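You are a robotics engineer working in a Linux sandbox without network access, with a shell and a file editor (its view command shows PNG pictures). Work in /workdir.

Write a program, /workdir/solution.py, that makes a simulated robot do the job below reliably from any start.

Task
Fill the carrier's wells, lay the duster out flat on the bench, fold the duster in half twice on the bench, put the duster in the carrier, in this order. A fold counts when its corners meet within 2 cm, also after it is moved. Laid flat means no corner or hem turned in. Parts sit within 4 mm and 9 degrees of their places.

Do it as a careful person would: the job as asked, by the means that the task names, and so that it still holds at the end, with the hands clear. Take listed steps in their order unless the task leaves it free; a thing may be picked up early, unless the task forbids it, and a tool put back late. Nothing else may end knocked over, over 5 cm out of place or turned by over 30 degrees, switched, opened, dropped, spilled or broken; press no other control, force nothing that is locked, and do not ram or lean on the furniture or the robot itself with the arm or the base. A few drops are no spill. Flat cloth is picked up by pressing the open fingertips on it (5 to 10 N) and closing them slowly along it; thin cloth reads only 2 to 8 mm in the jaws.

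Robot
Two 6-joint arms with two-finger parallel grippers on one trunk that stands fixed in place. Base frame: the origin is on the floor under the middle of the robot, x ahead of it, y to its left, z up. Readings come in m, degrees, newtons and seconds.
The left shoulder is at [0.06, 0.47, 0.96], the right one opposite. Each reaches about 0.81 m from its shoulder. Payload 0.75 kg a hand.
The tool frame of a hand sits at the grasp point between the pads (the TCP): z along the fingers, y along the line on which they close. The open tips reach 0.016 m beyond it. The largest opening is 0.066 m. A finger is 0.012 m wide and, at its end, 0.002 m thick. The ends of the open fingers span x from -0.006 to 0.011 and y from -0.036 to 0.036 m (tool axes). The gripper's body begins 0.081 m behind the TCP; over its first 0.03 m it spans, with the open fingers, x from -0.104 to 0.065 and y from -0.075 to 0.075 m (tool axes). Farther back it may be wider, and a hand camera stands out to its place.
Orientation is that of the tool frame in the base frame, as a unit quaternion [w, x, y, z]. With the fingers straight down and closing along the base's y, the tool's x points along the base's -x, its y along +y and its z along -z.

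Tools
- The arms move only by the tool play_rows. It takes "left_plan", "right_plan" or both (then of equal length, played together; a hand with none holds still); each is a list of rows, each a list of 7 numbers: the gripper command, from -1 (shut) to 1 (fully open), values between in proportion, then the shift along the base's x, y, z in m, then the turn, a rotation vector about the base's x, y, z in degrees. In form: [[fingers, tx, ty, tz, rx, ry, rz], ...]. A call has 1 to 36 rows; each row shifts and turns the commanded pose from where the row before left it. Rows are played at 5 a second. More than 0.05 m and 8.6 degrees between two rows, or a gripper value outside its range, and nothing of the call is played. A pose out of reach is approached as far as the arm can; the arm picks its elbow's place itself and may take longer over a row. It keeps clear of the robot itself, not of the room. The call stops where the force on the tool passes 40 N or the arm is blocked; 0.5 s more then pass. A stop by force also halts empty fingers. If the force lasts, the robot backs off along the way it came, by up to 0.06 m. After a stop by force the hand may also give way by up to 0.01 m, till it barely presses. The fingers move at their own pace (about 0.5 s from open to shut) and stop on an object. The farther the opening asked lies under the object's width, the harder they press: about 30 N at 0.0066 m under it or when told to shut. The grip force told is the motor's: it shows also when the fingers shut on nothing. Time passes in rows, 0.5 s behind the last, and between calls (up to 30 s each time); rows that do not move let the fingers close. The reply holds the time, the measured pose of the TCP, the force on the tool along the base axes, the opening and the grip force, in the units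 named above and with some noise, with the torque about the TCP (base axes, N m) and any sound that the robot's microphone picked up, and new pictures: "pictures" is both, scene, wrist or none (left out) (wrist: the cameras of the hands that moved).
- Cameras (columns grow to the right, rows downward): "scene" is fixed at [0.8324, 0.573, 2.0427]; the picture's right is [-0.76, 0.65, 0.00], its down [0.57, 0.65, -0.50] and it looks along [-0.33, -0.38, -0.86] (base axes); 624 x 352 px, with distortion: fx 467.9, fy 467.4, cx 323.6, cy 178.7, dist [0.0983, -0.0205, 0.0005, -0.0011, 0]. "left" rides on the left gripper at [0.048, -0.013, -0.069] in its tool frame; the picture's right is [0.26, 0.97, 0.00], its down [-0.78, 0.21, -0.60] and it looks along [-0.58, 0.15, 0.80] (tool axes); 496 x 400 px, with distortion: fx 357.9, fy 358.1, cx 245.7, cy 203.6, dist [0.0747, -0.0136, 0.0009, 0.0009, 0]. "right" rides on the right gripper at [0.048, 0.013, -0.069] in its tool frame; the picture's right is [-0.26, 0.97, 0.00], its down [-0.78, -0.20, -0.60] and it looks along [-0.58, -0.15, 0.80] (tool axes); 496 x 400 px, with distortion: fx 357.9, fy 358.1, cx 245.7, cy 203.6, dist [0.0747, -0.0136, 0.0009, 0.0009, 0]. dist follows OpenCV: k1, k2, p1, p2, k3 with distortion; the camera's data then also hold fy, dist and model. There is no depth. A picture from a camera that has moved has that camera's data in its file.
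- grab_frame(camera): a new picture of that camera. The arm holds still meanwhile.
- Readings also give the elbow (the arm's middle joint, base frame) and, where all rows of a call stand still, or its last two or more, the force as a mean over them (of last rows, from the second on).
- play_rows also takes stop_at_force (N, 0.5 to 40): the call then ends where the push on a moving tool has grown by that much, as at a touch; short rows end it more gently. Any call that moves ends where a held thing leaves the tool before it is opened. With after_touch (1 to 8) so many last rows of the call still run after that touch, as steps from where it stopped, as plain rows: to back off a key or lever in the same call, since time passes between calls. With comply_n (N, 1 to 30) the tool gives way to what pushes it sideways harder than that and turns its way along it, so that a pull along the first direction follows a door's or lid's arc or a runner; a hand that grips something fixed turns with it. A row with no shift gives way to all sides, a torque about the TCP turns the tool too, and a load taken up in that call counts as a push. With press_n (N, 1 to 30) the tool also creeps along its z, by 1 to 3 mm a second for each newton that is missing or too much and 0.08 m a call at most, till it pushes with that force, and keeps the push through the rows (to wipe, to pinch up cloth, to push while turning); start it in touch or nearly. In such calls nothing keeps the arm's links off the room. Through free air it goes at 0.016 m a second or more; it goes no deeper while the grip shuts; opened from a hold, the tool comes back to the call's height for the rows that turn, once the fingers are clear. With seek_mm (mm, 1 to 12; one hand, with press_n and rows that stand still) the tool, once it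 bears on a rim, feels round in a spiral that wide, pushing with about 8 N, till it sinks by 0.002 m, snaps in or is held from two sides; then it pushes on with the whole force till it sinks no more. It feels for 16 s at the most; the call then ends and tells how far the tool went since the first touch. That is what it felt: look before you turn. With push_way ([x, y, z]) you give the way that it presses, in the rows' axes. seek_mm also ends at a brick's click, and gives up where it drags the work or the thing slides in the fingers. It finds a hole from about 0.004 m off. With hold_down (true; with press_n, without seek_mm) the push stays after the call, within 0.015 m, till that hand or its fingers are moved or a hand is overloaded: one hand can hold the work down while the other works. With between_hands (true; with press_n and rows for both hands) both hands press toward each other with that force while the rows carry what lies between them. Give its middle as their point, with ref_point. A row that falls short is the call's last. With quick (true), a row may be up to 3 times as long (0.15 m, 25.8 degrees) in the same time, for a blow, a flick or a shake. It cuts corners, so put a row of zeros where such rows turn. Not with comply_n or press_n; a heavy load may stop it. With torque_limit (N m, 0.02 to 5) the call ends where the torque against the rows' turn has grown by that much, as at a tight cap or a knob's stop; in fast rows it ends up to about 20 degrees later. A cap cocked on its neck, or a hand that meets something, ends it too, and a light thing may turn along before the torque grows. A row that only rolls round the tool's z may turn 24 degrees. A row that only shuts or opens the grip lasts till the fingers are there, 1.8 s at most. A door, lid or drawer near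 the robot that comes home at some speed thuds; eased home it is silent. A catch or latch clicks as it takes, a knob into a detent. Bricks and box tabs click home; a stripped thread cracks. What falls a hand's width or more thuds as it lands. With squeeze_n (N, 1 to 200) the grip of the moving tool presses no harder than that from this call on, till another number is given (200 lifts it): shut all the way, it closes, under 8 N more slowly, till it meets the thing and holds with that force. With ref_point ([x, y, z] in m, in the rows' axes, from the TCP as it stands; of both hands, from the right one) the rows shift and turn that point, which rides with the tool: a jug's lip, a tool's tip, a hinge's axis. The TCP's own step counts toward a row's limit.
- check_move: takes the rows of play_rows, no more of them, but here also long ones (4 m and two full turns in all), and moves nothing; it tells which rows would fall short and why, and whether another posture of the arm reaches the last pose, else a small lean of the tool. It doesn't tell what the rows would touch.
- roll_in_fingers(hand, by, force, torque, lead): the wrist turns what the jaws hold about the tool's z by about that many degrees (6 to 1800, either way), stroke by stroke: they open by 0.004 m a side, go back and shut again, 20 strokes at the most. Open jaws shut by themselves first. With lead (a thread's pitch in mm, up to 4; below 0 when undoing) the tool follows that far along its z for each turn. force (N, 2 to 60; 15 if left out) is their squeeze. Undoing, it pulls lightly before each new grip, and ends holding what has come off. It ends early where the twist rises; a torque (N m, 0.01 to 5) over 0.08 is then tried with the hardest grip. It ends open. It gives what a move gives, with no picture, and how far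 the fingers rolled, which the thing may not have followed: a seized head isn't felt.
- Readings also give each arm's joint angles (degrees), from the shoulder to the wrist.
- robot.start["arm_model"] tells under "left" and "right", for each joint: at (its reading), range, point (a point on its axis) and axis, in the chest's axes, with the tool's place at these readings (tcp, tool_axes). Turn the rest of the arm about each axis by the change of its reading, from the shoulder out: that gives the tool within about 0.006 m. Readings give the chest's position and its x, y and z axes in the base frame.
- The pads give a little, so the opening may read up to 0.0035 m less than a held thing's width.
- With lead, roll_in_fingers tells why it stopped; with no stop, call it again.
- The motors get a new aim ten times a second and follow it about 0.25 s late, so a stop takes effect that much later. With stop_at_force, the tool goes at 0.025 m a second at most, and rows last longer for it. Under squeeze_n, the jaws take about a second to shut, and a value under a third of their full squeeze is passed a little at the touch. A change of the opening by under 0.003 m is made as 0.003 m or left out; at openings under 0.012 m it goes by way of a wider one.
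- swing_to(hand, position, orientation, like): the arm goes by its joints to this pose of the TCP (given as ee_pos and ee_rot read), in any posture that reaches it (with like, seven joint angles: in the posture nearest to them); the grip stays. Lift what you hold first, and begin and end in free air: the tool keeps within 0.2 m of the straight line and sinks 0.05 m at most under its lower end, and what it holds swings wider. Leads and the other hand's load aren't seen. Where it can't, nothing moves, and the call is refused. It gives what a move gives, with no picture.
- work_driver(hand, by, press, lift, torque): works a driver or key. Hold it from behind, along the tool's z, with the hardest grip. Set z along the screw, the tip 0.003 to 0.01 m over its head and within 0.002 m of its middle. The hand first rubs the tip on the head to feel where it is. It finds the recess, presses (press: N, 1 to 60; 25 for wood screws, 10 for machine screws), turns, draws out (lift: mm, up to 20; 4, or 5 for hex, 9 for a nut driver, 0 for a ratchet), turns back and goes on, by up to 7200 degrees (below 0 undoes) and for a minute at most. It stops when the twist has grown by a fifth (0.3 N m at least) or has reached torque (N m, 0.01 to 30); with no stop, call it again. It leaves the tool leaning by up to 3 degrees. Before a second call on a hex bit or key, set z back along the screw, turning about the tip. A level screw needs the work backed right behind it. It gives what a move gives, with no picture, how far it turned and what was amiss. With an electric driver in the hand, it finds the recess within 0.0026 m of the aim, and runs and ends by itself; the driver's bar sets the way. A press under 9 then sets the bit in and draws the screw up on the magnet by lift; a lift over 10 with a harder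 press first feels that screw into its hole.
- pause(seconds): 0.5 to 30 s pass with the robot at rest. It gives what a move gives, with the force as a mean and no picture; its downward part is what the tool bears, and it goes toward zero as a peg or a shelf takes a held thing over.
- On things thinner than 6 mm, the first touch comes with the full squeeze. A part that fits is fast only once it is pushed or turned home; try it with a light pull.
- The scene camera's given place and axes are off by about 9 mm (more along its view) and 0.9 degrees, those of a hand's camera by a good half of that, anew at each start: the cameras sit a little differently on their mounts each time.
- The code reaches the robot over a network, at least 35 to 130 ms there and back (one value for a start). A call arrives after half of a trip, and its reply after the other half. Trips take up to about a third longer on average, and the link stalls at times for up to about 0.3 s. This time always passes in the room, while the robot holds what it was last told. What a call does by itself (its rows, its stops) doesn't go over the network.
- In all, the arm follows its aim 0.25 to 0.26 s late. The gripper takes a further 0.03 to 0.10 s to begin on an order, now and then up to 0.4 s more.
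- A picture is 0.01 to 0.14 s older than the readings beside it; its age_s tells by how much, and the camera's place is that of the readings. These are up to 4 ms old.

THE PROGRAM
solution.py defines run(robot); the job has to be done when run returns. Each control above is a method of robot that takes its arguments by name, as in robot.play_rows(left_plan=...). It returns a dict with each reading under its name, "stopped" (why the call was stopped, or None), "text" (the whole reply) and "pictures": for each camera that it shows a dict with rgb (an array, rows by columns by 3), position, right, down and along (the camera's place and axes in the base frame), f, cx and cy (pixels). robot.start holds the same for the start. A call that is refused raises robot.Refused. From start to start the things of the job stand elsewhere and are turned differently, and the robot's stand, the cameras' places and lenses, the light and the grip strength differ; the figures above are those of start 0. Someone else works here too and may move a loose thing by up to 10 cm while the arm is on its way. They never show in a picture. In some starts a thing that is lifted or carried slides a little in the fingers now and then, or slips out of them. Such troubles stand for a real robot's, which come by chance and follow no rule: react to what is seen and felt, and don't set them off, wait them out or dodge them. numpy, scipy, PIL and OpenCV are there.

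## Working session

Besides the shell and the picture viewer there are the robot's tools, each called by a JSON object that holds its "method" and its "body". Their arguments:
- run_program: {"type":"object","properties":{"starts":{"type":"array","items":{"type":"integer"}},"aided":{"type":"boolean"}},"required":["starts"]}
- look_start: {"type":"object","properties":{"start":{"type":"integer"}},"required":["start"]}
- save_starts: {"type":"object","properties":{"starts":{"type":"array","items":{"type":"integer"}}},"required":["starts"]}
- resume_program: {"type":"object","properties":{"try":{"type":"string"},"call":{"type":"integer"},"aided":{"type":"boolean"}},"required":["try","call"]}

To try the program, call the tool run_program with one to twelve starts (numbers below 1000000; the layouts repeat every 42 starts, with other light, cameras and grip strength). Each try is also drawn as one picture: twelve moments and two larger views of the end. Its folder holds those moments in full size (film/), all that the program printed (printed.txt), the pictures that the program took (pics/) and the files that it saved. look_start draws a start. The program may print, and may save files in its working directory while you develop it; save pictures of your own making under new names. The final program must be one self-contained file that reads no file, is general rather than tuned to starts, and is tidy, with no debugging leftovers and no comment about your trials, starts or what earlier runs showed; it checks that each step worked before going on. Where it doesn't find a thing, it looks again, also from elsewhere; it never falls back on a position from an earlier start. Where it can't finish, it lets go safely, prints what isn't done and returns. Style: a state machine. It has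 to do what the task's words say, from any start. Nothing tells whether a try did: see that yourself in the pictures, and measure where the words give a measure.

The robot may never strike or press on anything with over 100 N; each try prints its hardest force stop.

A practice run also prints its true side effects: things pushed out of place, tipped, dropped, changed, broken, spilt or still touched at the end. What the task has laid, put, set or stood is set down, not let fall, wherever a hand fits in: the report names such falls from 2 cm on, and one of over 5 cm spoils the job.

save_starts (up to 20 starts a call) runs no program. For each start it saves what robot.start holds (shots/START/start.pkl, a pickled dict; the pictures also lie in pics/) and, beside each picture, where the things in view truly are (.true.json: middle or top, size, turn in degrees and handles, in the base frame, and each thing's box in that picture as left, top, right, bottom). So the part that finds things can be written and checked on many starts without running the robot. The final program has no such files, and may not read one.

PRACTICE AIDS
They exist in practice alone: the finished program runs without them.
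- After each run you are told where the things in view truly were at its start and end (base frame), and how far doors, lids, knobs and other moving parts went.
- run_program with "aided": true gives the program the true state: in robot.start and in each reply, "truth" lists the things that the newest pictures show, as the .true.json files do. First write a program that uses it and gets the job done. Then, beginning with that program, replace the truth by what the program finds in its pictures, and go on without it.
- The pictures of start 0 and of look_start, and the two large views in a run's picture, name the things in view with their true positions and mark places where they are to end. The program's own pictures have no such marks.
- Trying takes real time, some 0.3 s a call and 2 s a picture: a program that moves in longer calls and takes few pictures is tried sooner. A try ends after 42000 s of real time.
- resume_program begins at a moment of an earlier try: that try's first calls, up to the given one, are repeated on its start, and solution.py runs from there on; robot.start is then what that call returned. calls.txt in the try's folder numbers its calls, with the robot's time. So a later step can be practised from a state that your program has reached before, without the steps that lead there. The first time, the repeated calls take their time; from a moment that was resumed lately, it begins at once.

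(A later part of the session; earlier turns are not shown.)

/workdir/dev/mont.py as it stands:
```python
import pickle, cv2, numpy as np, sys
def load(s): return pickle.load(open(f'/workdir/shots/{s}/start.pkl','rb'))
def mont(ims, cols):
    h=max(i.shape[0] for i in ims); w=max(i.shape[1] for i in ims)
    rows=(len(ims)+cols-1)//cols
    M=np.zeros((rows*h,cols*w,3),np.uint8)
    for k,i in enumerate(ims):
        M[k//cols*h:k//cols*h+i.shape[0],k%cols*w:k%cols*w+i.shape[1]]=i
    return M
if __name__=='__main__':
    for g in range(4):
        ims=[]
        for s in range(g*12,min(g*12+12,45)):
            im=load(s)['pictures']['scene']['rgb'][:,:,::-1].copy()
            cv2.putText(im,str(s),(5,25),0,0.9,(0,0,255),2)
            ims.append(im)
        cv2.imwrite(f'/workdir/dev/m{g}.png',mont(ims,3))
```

```bash
cd /workdir; cat > solution.py <<'E'
import numpy as np, pickle, os, time, sys
from scipy.spatial.transform import Rotation as Rot
def q2R(q): return Rot.from_quat([q[1],q[2],q[3],q[0]]).as_matrix()
DOWN=np.diag([-1.,1,-1])
def ori(yaw,tilt=0):
    return Rot.from_euler('z',yaw,degrees=True).as_matrix()@Rot.from_euler('y',-tilt,degrees=True).as_matrix()@DOWN
def run(robot):
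    print(os.getcwd(), os.listdir('.'), sys.version)
    print([a for a in dir(robot) if not a.startswith('_')])
    r=robot.start
    cmd={h:[np.array(r[h+'_ee_pos']),q2R(r[h+'_ee_rot'])] for h in('left','right')}
    log=[]
    def go(h,p,R,g=1,pic='wrist'):
        p0,R0=cmd[h]; d=np.array(p)-p0; rv=Rot.from_matrix(R@R0.T).as_rotvec(degrees=True)
        n=int(max(1,np.ceil(np.linalg.norm(d)/0.03),np.ceil(np.linalg.norm(rv)/6)))
        rows=[[g,*(d/n),*(rv/n)]]*n+[[g,0,0,0,0,0,0]]*2
        t=time.time()
        r=robot.play_rows(**{h+'_plan':[list(map(float,x)) for x in rows]},pictures=pic)
        cmd[h]=[np.array(p),R]
        print('cmd',np.round(p,4),'err',np.round(np.array(r[h+'_ee_pos'])-p,4),np.round(Rot.from_matrix(q2R(r[h+'_ee_rot'])@R.T).as_rotvec(degrees=True),2),r['stopped'],r['time'],r[h+'_ft_force'],round(time.time()-t,1))
        log.append(r)
        return r
    T={t['name']:t for t in r['truth']} if isinstance(r['truth'],list) else r['truth']
    print(r['truth'])
    c=np.array(T['carrier']['top'])
    r=go('right',c+[-0.03,-0.14,0.2],ori(0,-20))
    print(r['text']); print(r.keys())
    go('right',c+[-0.0,-0.16,0.12],ori(0,-30))
    go('right',c+[-0.05,-0.16,0.12],ori(0,0))
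    go('right',c+[-0.05,-0.16,0.12],ori(40,0))
    go('right',c+[0.0,-0.05,0.25],ori(0,-20))
    go('right',c+[0.1,-0.15,0.2],ori(0,0))
    go('right',c+[0.1,-0.15,0.13],ori(0,20))
    go('right',c+[0.1,-0.05,0.13],ori(20,20))
    go('right',c+[0.1,0.05,0.13],ori(20,20))
    go('right',c+[0.1,0.05,0.13],ori(20,20),g=-1)
    go('right',c+[0.1,0.05,0.13],ori(20,20),g=0)
    r=robot.check_move(right_plan=[[1,0.3,0,0,0,0,0]]); print(r)
    pickle.dump(log,open('log.pkl','wb'))
E
```

```text
(no output)
```

{"method": "run_program", "body": {"starts": [1], "aided": true}}

```text
start 1: the program ran to its end; ended at 21 s after 12 calls; force stops 0; side effects: none; picture: runs/005_start1/film.png
truly, at the start (base frame, m): screen spray middle [0.57, -0.365, 0.796], turned -93.0 degrees; contact cleaner middle [0.578, -0.236, 0.791], turned -93.0 degrees; dusting brush middle [0.585, -0.111, 0.784], turned -93.0 degrees; heat paste middle [0.566, -0.43, 0.767], turned -93.0 degrees; solder dispenser middle [0.574, -0.3, 0.775], turned -93.0 degrees; fuse pack middle [0.581, -0.171, 0.77], turned -93.0 degrees; duster middle [0.51, 0.17, 0.761], its own corners [[0.484, 0.178, 0.741], [0.426, 0.112, 0.761], [0.634, 0.136, 0.741], [0.552, 0.273, 0.742]], 24% lying open; bench top [0.577, -0.206, 0.74], turned -93.0 degrees; carrier top [0.389, -0.21, 0.744], turned -93.0 degrees; house-call carrier middle [0.385, -0.275, 0.757], turned -93.0 degrees; long steel tray middle [0.576, -0.27, 0.746], turned -93.0 degrees; folded blue t-shirt middle [0.436, -0.683, 0.769], turned -92.0 degrees; folded blue t-shirt middle [0.442, -0.691, 0.749], turned -95.0 degrees
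truly, at the end (base frame, m): screen spray middle [0.57, -0.365, 0.796], turned -93.0 degrees; contact cleaner middle [0.578, -0.236, 0.791], turned -93.0 degrees; dusting brush middle [0.585, -0.111, 0.784], turned -93.0 degrees; heat paste middle [0.566, -0.43, 0.767], turned -93.0 degrees; solder dispenser middle [0.574, -0.3, 0.775], turned -93.0 degrees; fuse pack middle [0.581, -0.171, 0.77], turned -93.0 degrees; duster middle [0.51, 0.17, 0.761], its own corners [[0.484, 0.178, 0.741], [0.426, 0.112, 0.761], [0.634, 0.136, 0.741], [0.552, 0.273, 0.742]], 24% lying open; bench top [0.577, -0.206, 0.74], turned -93.0 degrees; carrier top [0.389, -0.21, 0.744], turned -93.0 degrees; long steel tray middle [0.576, -0.27, 0.746], turned -93.0 degrees; house-call carrier middle [0.385, -0.275, 0.757], turned -93.0 degrees
 [5.7, 1.9, -0.9] 1.7
cmd [ 0.489 -0.26   0.874] err [-0.0041 -0.0042 -0.0005] [ 0.37 -0.04 -0.17] None 16.1 [-4.7, -2.6, -0.7] 1.6
cmd [ 0.489 -0.16   0.874] err [-0.0072 -0.0027 -0.0017] [ 0.11 -0.09  0.01] None 17.9 [-4.9, -3.2, 0.3] 1.6
cmd [ 0.489 -0.16   0.874] err [-0.0065 -0.0025 -0.0021] [-0.04  0.11 -0.  ] None 19.6 [-5.1, -3.9, 0.3] 1.5
cmd [ 0.489 -0.16   0.874] err [-0.0063 -0.0025 -0.0023] [-0.06  0.22 -0.  ] None 21.0 [-5.4, -3.7, -0.1] 1.2
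{'stopped': None, 'text': 'right hand would fall short: row 1 (row 1: joint 2 at its end (1 is at the shoulder); short by 0.137 m and 0.0 degrees; no clear posture reaches the last pose from here)', 'right hand would fall short': 'row 1 (row 1: joint 2 at its end (1 is at the shoulder); short by 0.137 m and 0.0 degrees; no clear posture reaches the last pose from here)', 'truth': [{'name': 'screen spray', 'centre': [0.57, -0.365, 0.796], 'size': [0.035, 0.035, 0.105], 'yaw': -93.0, 'tilt': 0, 'foot_top_z': [0.744, 0.849]}, {'name': 'contact cleaner', 'centre': [0.578, -0.236, 0.791], 'size': [0.041, 0.041, 0.095], 'yaw': -93.0, 'tilt': 0, 'foot_top_z': [0.744, 0.839]}, {'name': 'dusting brush', 'centre': [0.585, -0.111, 0.784], 'size': [0.029, 0.029, 0.08], 'yaw': -93.0, 'tilt': 0, 'foot_top_z': [0.744, 0.824]}, {'name': 'heat paste', 'centre': [0.566, -0.43, 0.767], 'size': [0.048, 0.048, 0.046], 'yaw': -93.0, 'tilt': 0, 'foot_top_z': [0.744, 0.79]}, {'name': 'solder dispenser', 'centre': [0.574, -0.3, 0.775], 'size': [0.023, 0.023, 0.062], 'yaw': -93.0, 'tilt': 0, 'foot_top_z': [0.744, 0.806]}, {'name': 'fuse pack', 'centre': [0.581, -0.171, 0.77], 'size': [0.042, 0.022, 0.052], 'yaw': -93.0, 'tilt': 0, 'foot_top_z': [0.744, 0.796]}, {'name': 'duster', 'centre': [0.51, 0.17, 0.761], 'corners': [[0.638, 0.12, 0.741], [0.552, 0.273, 0.742], [0.429, 0.17, 0.744], [0.426, 0.112, 0.761]], 'top_z': 0.809, 'own_corners': [[0.484, 0.178, 0.741], [0.426, 0.112, 0.761], [0.634, 0.136, 0.741], [0.552, 0.273, 0.742]], 'lies_open': 0.24}, {'name': 'bench', 'top': [0.577, -0.206, 0.74], 'size': [1.31, 0.675], 'yaw': -93.0}, {'name': 'carrier', 'top': [0.389, -0.21, 0.744], 'size': [0.22, 0.216], 'yaw': -93.0}, {'name': 'long steel tray', 'centre': [0.576, -0.27, 0.746], 'size': [0.4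, 0.08, 0.012], 'yaw': -93.0, 'tilt': 0, 'foot_top_z': [0.74, 0.752]}, {'name': 'house-call carrier', 'centre': [0.385, -0.275, 0.757], 'size': [0.402, 0.224, 0.034], 'yaw': -93.0, 'tilt': 0, 'foot_top_z': [0.74, 0.774]}], 'pictures': {}}
```

```bash
cd /workdir/runs/005_start1; ls . pics film; cut -c1-400 printed.txt; cat calls.txt | cut -c1-200 | head -20
```

```text
.:
calls.txt
film
film.png
log.pkl
pics
printed.txt
solution.py

film:
00_0s.png
01_0s.png
02_6s.png
03_6s.png
04_6s.png
05_12s.png
06_12s.png
07_18s.png
08_18s.png
09_18s.png
10_21s.png
11_21s.png

pics:
000_left.json
000_left.png
000_right.json
000_right.png
000_scene.json
000_scene.png
001_right.json
001_right.png
002_right.json
002_right.png
003_right.json
003_right.png
005_right.json
005_right.png
006_right.json
006_right.png
007_right.json
007_right.png
009_right.json
009_right.png
010_right.json
010_right.png
011_right.json
011_right.png
013_right.json
013_right.png
014_right.json
014_right.png
/workdir/runs/005_start1 ['.link', 'solution.py', 'printed.txt', 'pics'] 3.13.15 (main, Aug  5 2026, 12:25:43) [GCC 15.3.0]
['Refused', 'start']
[{'name': 'screen spray', 'centre': [0.57, -0.365, 0.796], 'size': [0.035, 0.035, 0.105], 'yaw': -93.0, 'tilt': 0, 'foot_top_z': [0.744, 0.849]}, {'name': 'contact cleaner', 'centre': [0.578, -0.236, 0.791], 'size': [0.041, 0.041, 0.095], 'yaw': -93.0, 'tilt': 0, 'foot_top_z': [0.744, 0.839]}, {'name': 'dusting brush', 'centre': [0.585, -0.111, 0.784], 'size': [0.029, 0.029, 0.08], 'yaw': -93.0, '
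cmd [ 0.359 -0.35   0.944] err [ 0.0026 -0.0007 -0.001 ] [-0.32 -0.3   0.17] None 2.0 [5.6, 0.6, -0.6] 1.9
time: 2.0
left_ee_pos: [0.3485, 0.048, 1.0092]
left_ee_rot: [-0.005, 0.003, 1.0, 0.007]
left_ft_force: [1.9, -2.3, 1.8]
left_mean force: [1.77, -2.64, 1.2]
left_wrist_torque: [0.12, 0.06, 0.0]
left_gripper_width: 0.066
left_grasp_force: 0.1
left_joint angles: [55.6, 33.8, 0.0, 49.9, 0.1, 97.3, 55.3]
left_elbow: [0.1819, 0.2911, 1.176]
right_ee_pos: [0.3616, -0.3507, 0.943]
right_ee_rot: [-0.171, -0.001, 0.985, -0.003]
right_ft_force: [5.6, 0.6, -0.6]
right_mean force: [5.49, 1.81, -0.88]
right_wrist_torque: [-0.01, -0.15, 0.04]
right_gripper_width: 0.066
right_grasp_force: 0.1
right_joint angles: [18.1, 10.0, 0.0, 102.4, 5.7, 86.6, 16.7]
right_elbow: [0.1649, -0.4361, 1.2449]
right joints allow a turn about the tool's z of: [150.0, -190.0]
chest position: [0.0, 0.0001, 0.9597]
chest axes: [[1.0, 0.0, 0.0], [0.0, 1.0, 0.0], [0.0, 0.0, 1.0]]
dict_keys(['stopped', 'text', 'time', 'left_ee_pos', 'left_ee_rot', 'left_ft_force', 'left_mean force', 'left_wrist_torque', 'left_gripper_width', 'left_grasp_force', 'left_joint angles', 'left_elbow', 'right_ee_pos', 'right_ee_rot', 'right_ft_force', 'right_mean force', 'right_wrist_torque', 'right_gripper_width', 'right_grasp_force', 'right_joint angles', 'right_elbow', "right joints allow a tur
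cmd [ 0.389 -0.37   0.864] err [-0.0032 -0.0016  0.0032] [ 0.   -0.45  0.  ] None 3.5 [-5.8, -1.1, 0.9] 1.7
cmd [ 0.339 -0.37   0.864] err [-0.0005 -0.0013 -0.0002] [ 0.    0.46 -0.23] None 5.5 [5.4, 2.0, -0.9] 1.8
cmd [ 0.339 -0.37   0.864] err [-0.0015 -0.0003  0.001 ] [ 0.46  0.41 -0.01] None 7.9 [4.4, 1.0, -1.1] 2.0
cmd [ 0.389 -0.26   0.994] err [-0.0019 -0.0017  0.0029] [-0.36 -0.3  -0.05] None 10.5 [-5.4, -2.9, -2.6] 2.3
cmd [ 0.489 -0.36   0.944] err [0.0002 0.0005 0.0047] [ 0.23 -0.34 -0.34] None 12.5 [0.3, 0.2, 1.9] 1.8
cmd [ 0.489 -0.36   0.874] err [-0.002  -0.0007 -0.006 ] [ 0.04  0.66 -0.23] None 14.3 [5.7, 1.9, -0.9] 1.7
cmd [ 0.489 -0.26   0.874] err [-0.0041 -0.0042 -0.0005] [ 0.37 -0.04 -0.17] None 16.1 [-4.7, -2.6, -0.7] 1.6
cmd [ 0.489 -0.16   0.874] err [-0.0072 -0.0027 -0.0017] [ 0.11 -0.09  0.01] None 17.9 [-4.9, -3.2, 0.3] 1.6
cmd [ 0.489 -0.16   0.874] err [-0.0065 -0.0025 -0.0021] [-0.04  0.11 -0.  ] None 19.6 [-5.1, -3.9, 0.3] 1.5
cmd [ 0.489 -0.16   0.874] err [-0.0063 -0.0025 -0.0023] [-0.06  0.22 -0.  ] None 21.0 [-5.4, -3.7, -0.1] 1.2
{'stopped': None, 'text': 'right hand would fall short: row 1 (row 1: joint 2 at its end (1 is at the shoulder); short by 0.137 m and 0.0 degrees; no clear posture reaches the last pose from here)', 'right hand would fall short': 'row 1 (row 1: joint 2 at its end (1 is at the shoulder); short by 0.137 m and 0.0 degrees; no clear posture reaches the last pose from here)', 'truth': [{'name': 'screen
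1 2.0 s play_rows
2 3.5 s play_rows
3 5.5 s play_rows
4 7.9 s play_rows
5 10.5 s play_rows
6 12.5 s play_rows
7 14.3 s play_rows
8 16.1 s play_rows
9 17.9 s play_rows
10 19.6 s play_rows
11 21.0 s play_rows
12 21.1 s check_move
```

```bash
cd /workdir; cat > dev/mp.py <<'E'
import sys, cv2, glob, os
sys.path.insert(0,'/workdir/dev')
from mont import mont
# usage: mp.py cols scale files...
cols=int(sys.argv[1]); sc=float(sys.argv[2]); ims=[]
for f in sys.argv[3:]:
    im=cv2.imread(f); im=cv2.resize(im,None,fx=sc,fy=sc,interpolation=cv2.INTER_AREA if sc<1 else cv2.INTER_CUBIC)
    cv2.putText(im,os.path.basename(f)[:-4],(3,14),0,0.5,(0,0,255),1); ims.append(im)
cv2.imwrite('/workdir/dev/v.png',mont(ims,cols))
E
python3 dev/mp.py 4 1 $(ls runs/005_start1/pics/0*_right.png | tail -11)
```

```text
(no output)
```

View /workdir/dev/v.png

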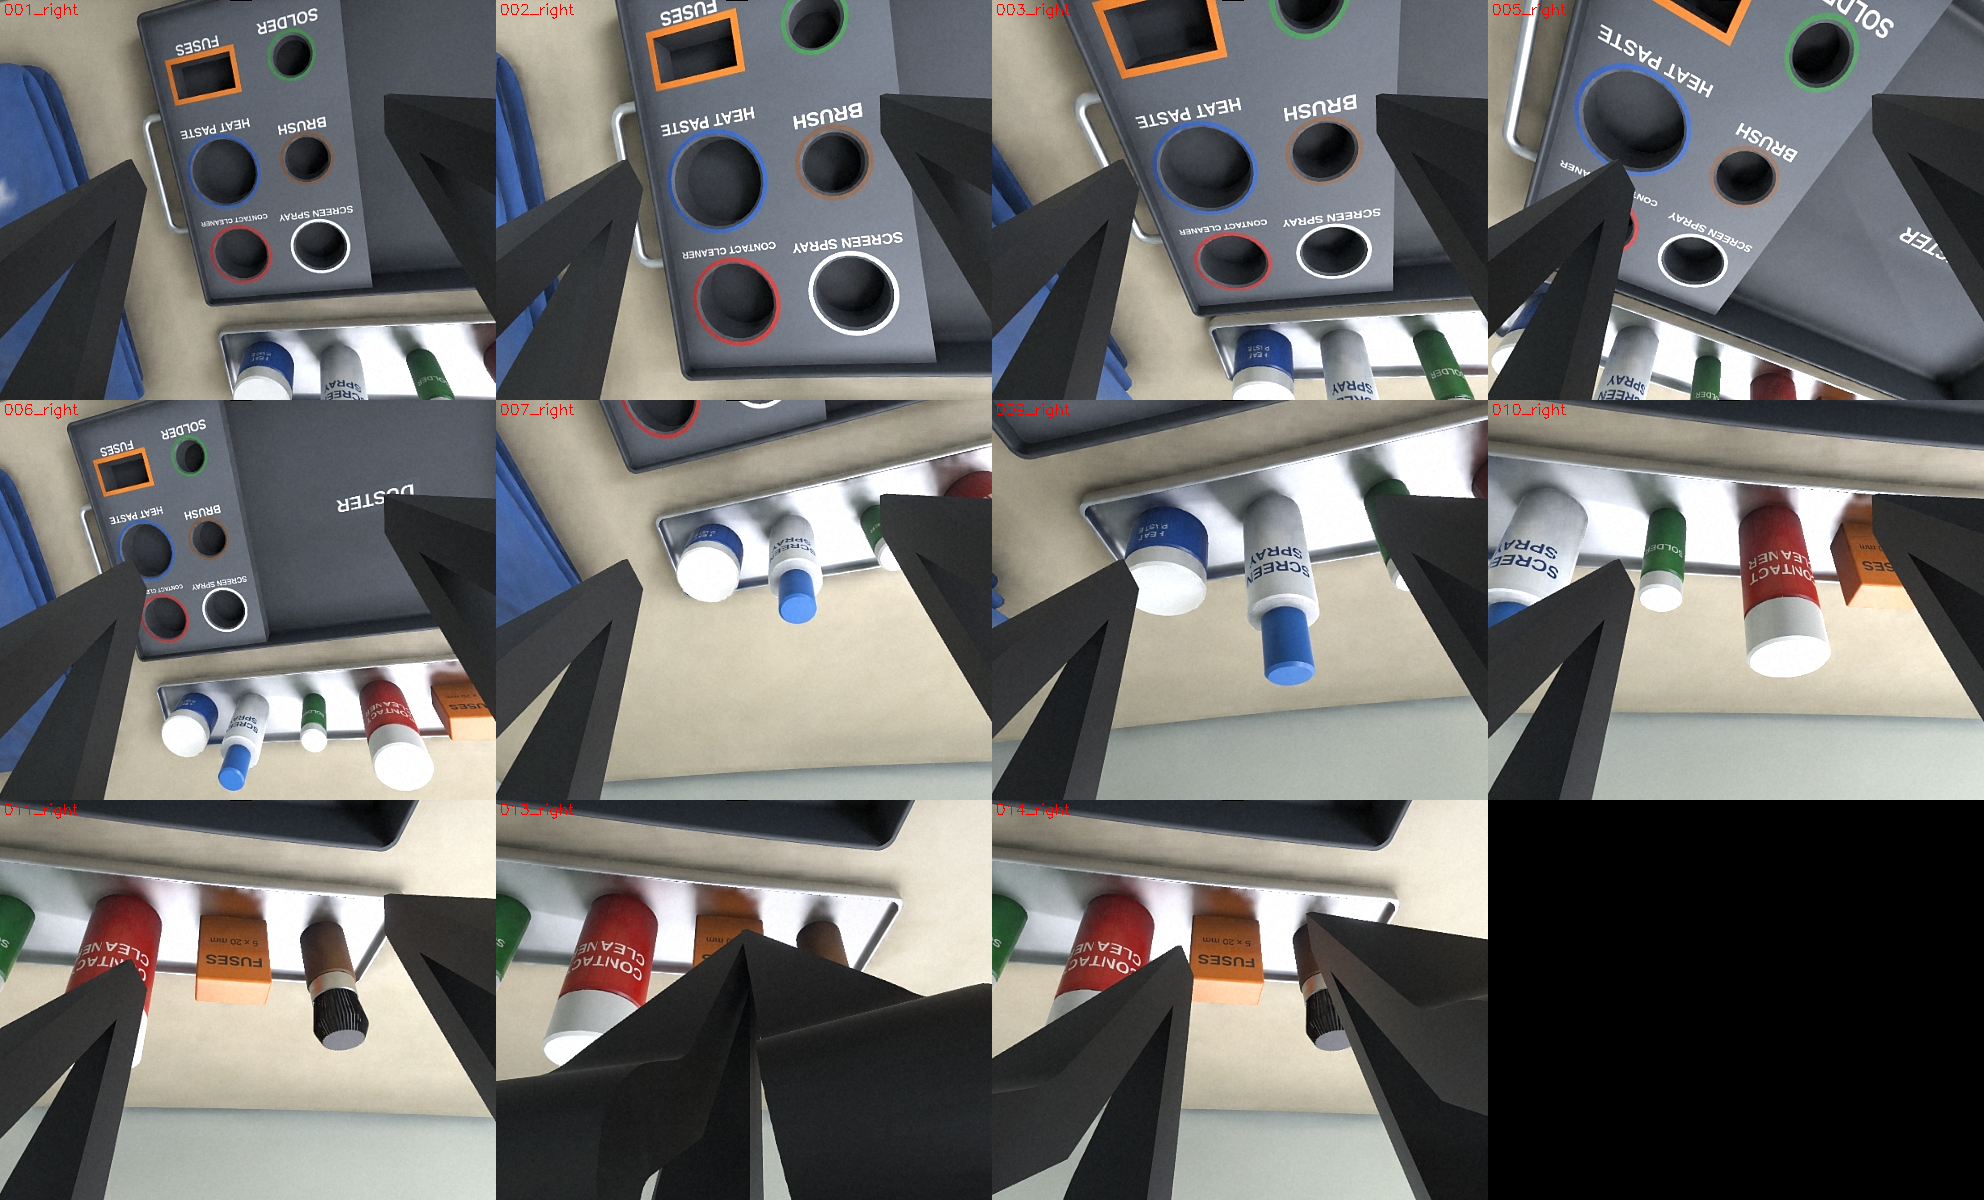

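```bash
cd /workdir; python3 dev/mp.py 2 2 runs/005_start1/pics/002_right.png runs/005_start1/pics/005_right.png
```

```text
(no output)
```

View /workdir/dev/v.png

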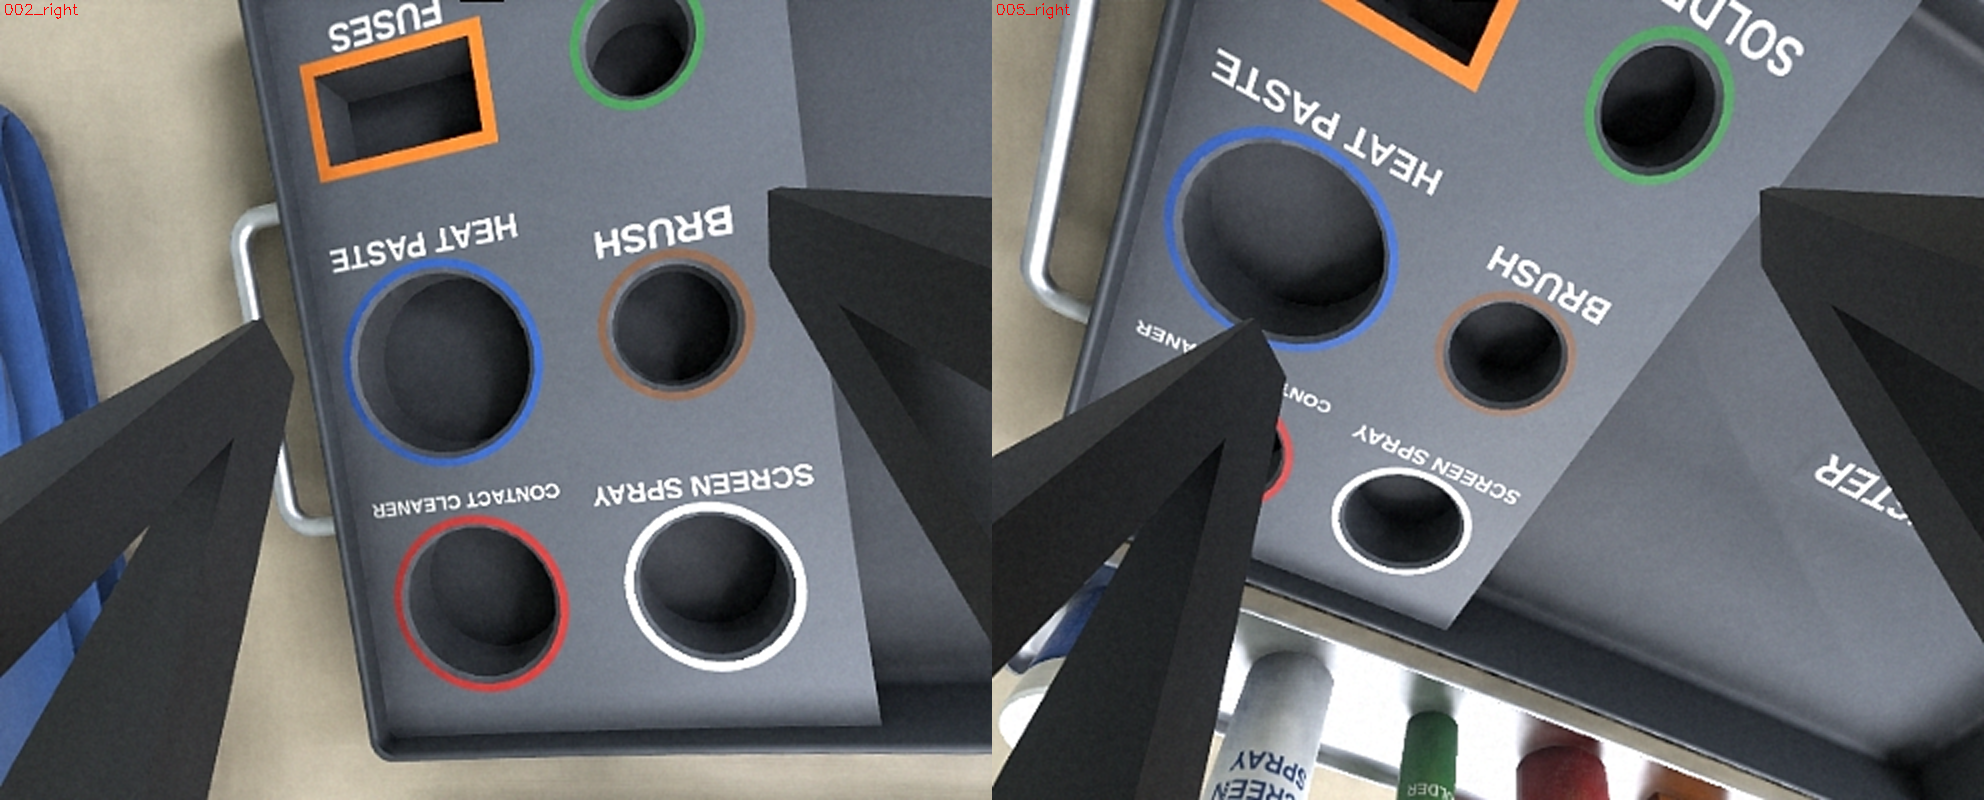

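View /workdir/runs/005_start1/film.png

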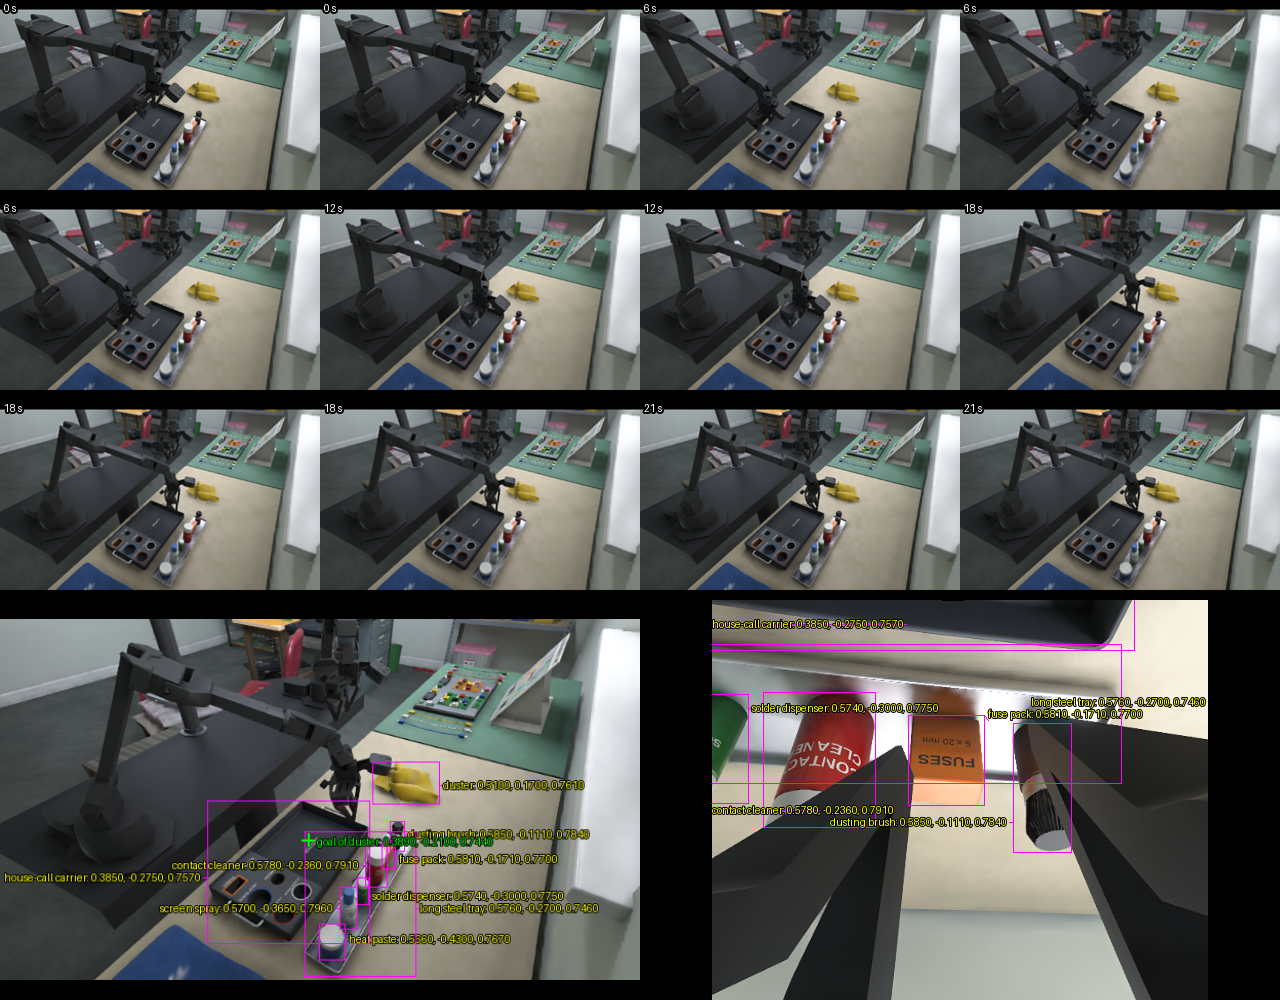

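```bash
cd /workdir; cat > dev/lib0.py <<'E'
import numpy as np, pickle, time
from scipy.spatial.transform import Rotation as Rot
def q2R(q): return Rot.from_quat([q[1],q[2],q[3],q[0]]).as_matrix()
DOWN=np.diag([-1.,1,-1])
def rz(a): return Rot.from_euler('z',a,degrees=True).as_matrix()
def ori(yaw,tilt=0,az=None):
    "fingers lean (tips point) toward azimuth az by tilt"
    if az is None: az=yaw
    ax=rz(az)@np.array([0,-1.,0])
    return Rot.from_rotvec(ax*tilt,degrees=True).as_matrix()@rz(yaw)@DOWN
class Bot:
    def __init__(s,robot):
        s.robot=robot; s.r=robot.start; r=s.r
        s.cmd={h:[np.array(r[h+'_ee_pos']),q2R(r[h+'_ee_rot'])] for h in('left','right')}
        s.g={'left':1,'right':1}
        s.log=[]
    def T(s):
        return {t['name']:t for t in s.r['truth']}
    def go(s,h,p,R=None,g=None,pic=None,v=0.03,w=6,hold=1,q=False,**kw):
        p0,R0=s.cmd[h]; R=R0 if R is None else R
        if g is not None: s.g[h]=g
        g=s.g[h]
        d=np.array(p)-p0; rv=Rot.from_matrix(R@R0.T).as_rotvec(degrees=True)
        n=int(max(1,np.ceil(np.linalg.norm(d)/v),np.ceil(np.linalg.norm(rv)/w)))
        rows=[[g,*(d/n),*(rv/n)]]*n+[[g,0,0,0,0,0,0]]*hold
        t=time.time()
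        if pic: kw['pictures']=pic
        while rows:
            part,rows=rows[:36],rows[36:]
            r=s.robot.play_rows(**{h+'_plan':[list(map(float,x)) for x in part]},**kw)
        s.cmd[h]=[np.array(p,float),R]; s.r=r
        if not q: print(h,'cmd',np.round(p,4),'err',np.round(np.array(r[h+'_ee_pos'])-p,4),np.round(Rot.from_matrix(q2R(r[h+'_ee_rot'])@R.T).as_rotvec(degrees=True),2),r['stopped'],r['time'],r[h+'_ft_force'],r[h+'_gripper_width'],round(time.time()-t,1))
        s.log.append(r)
        return r
E
cat > solution.py <<'E'
import sys; sys.path.insert(0,'/workdir/dev')
from lib0 import *
def run(robot):
    b=Bot(robot); T=b.T()
    c=np.array(T['carrier']['top']); ya=T['carrier']['yaw']+90
    W=c+rz(ya)@[0,-0.19,0.03]
    rng=np.random.default_rng(1)
    b.go('right',b.cmd['right'][0]+[0,0,0.03])
    sh=np.array([0.06,-0.47,0.96])
    k=0
    while k<30:
        yaw=rng.uniform(-60,70); tilt=rng.uniform(-30,25); az=rng.uniform(-40,60)
        R=ori(yaw,tilt,az); d=rng.uniform(0.2,0.33)
        al=R@np.array([-0.58,-0.15,0.8])
        p=W-al*d-R@np.array([0.048,0.013,-0.069])+rng.normal(0,0.012,3)
        wr=p-0.2*R[:,2]
        if p[2]<0.87 or np.linalg.norm(wr-sh)<0.25 or np.linalg.norm(wr-sh)>0.58 or np.hypot(*(wr-sh)[:2])<0.16: continue
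        b.go('right',p,R,pic='wrist',hold=2); k+=1
    pickle.dump((robot.start,b.log),open('log.pkl','wb'))
E
```

```text
(no output)
```

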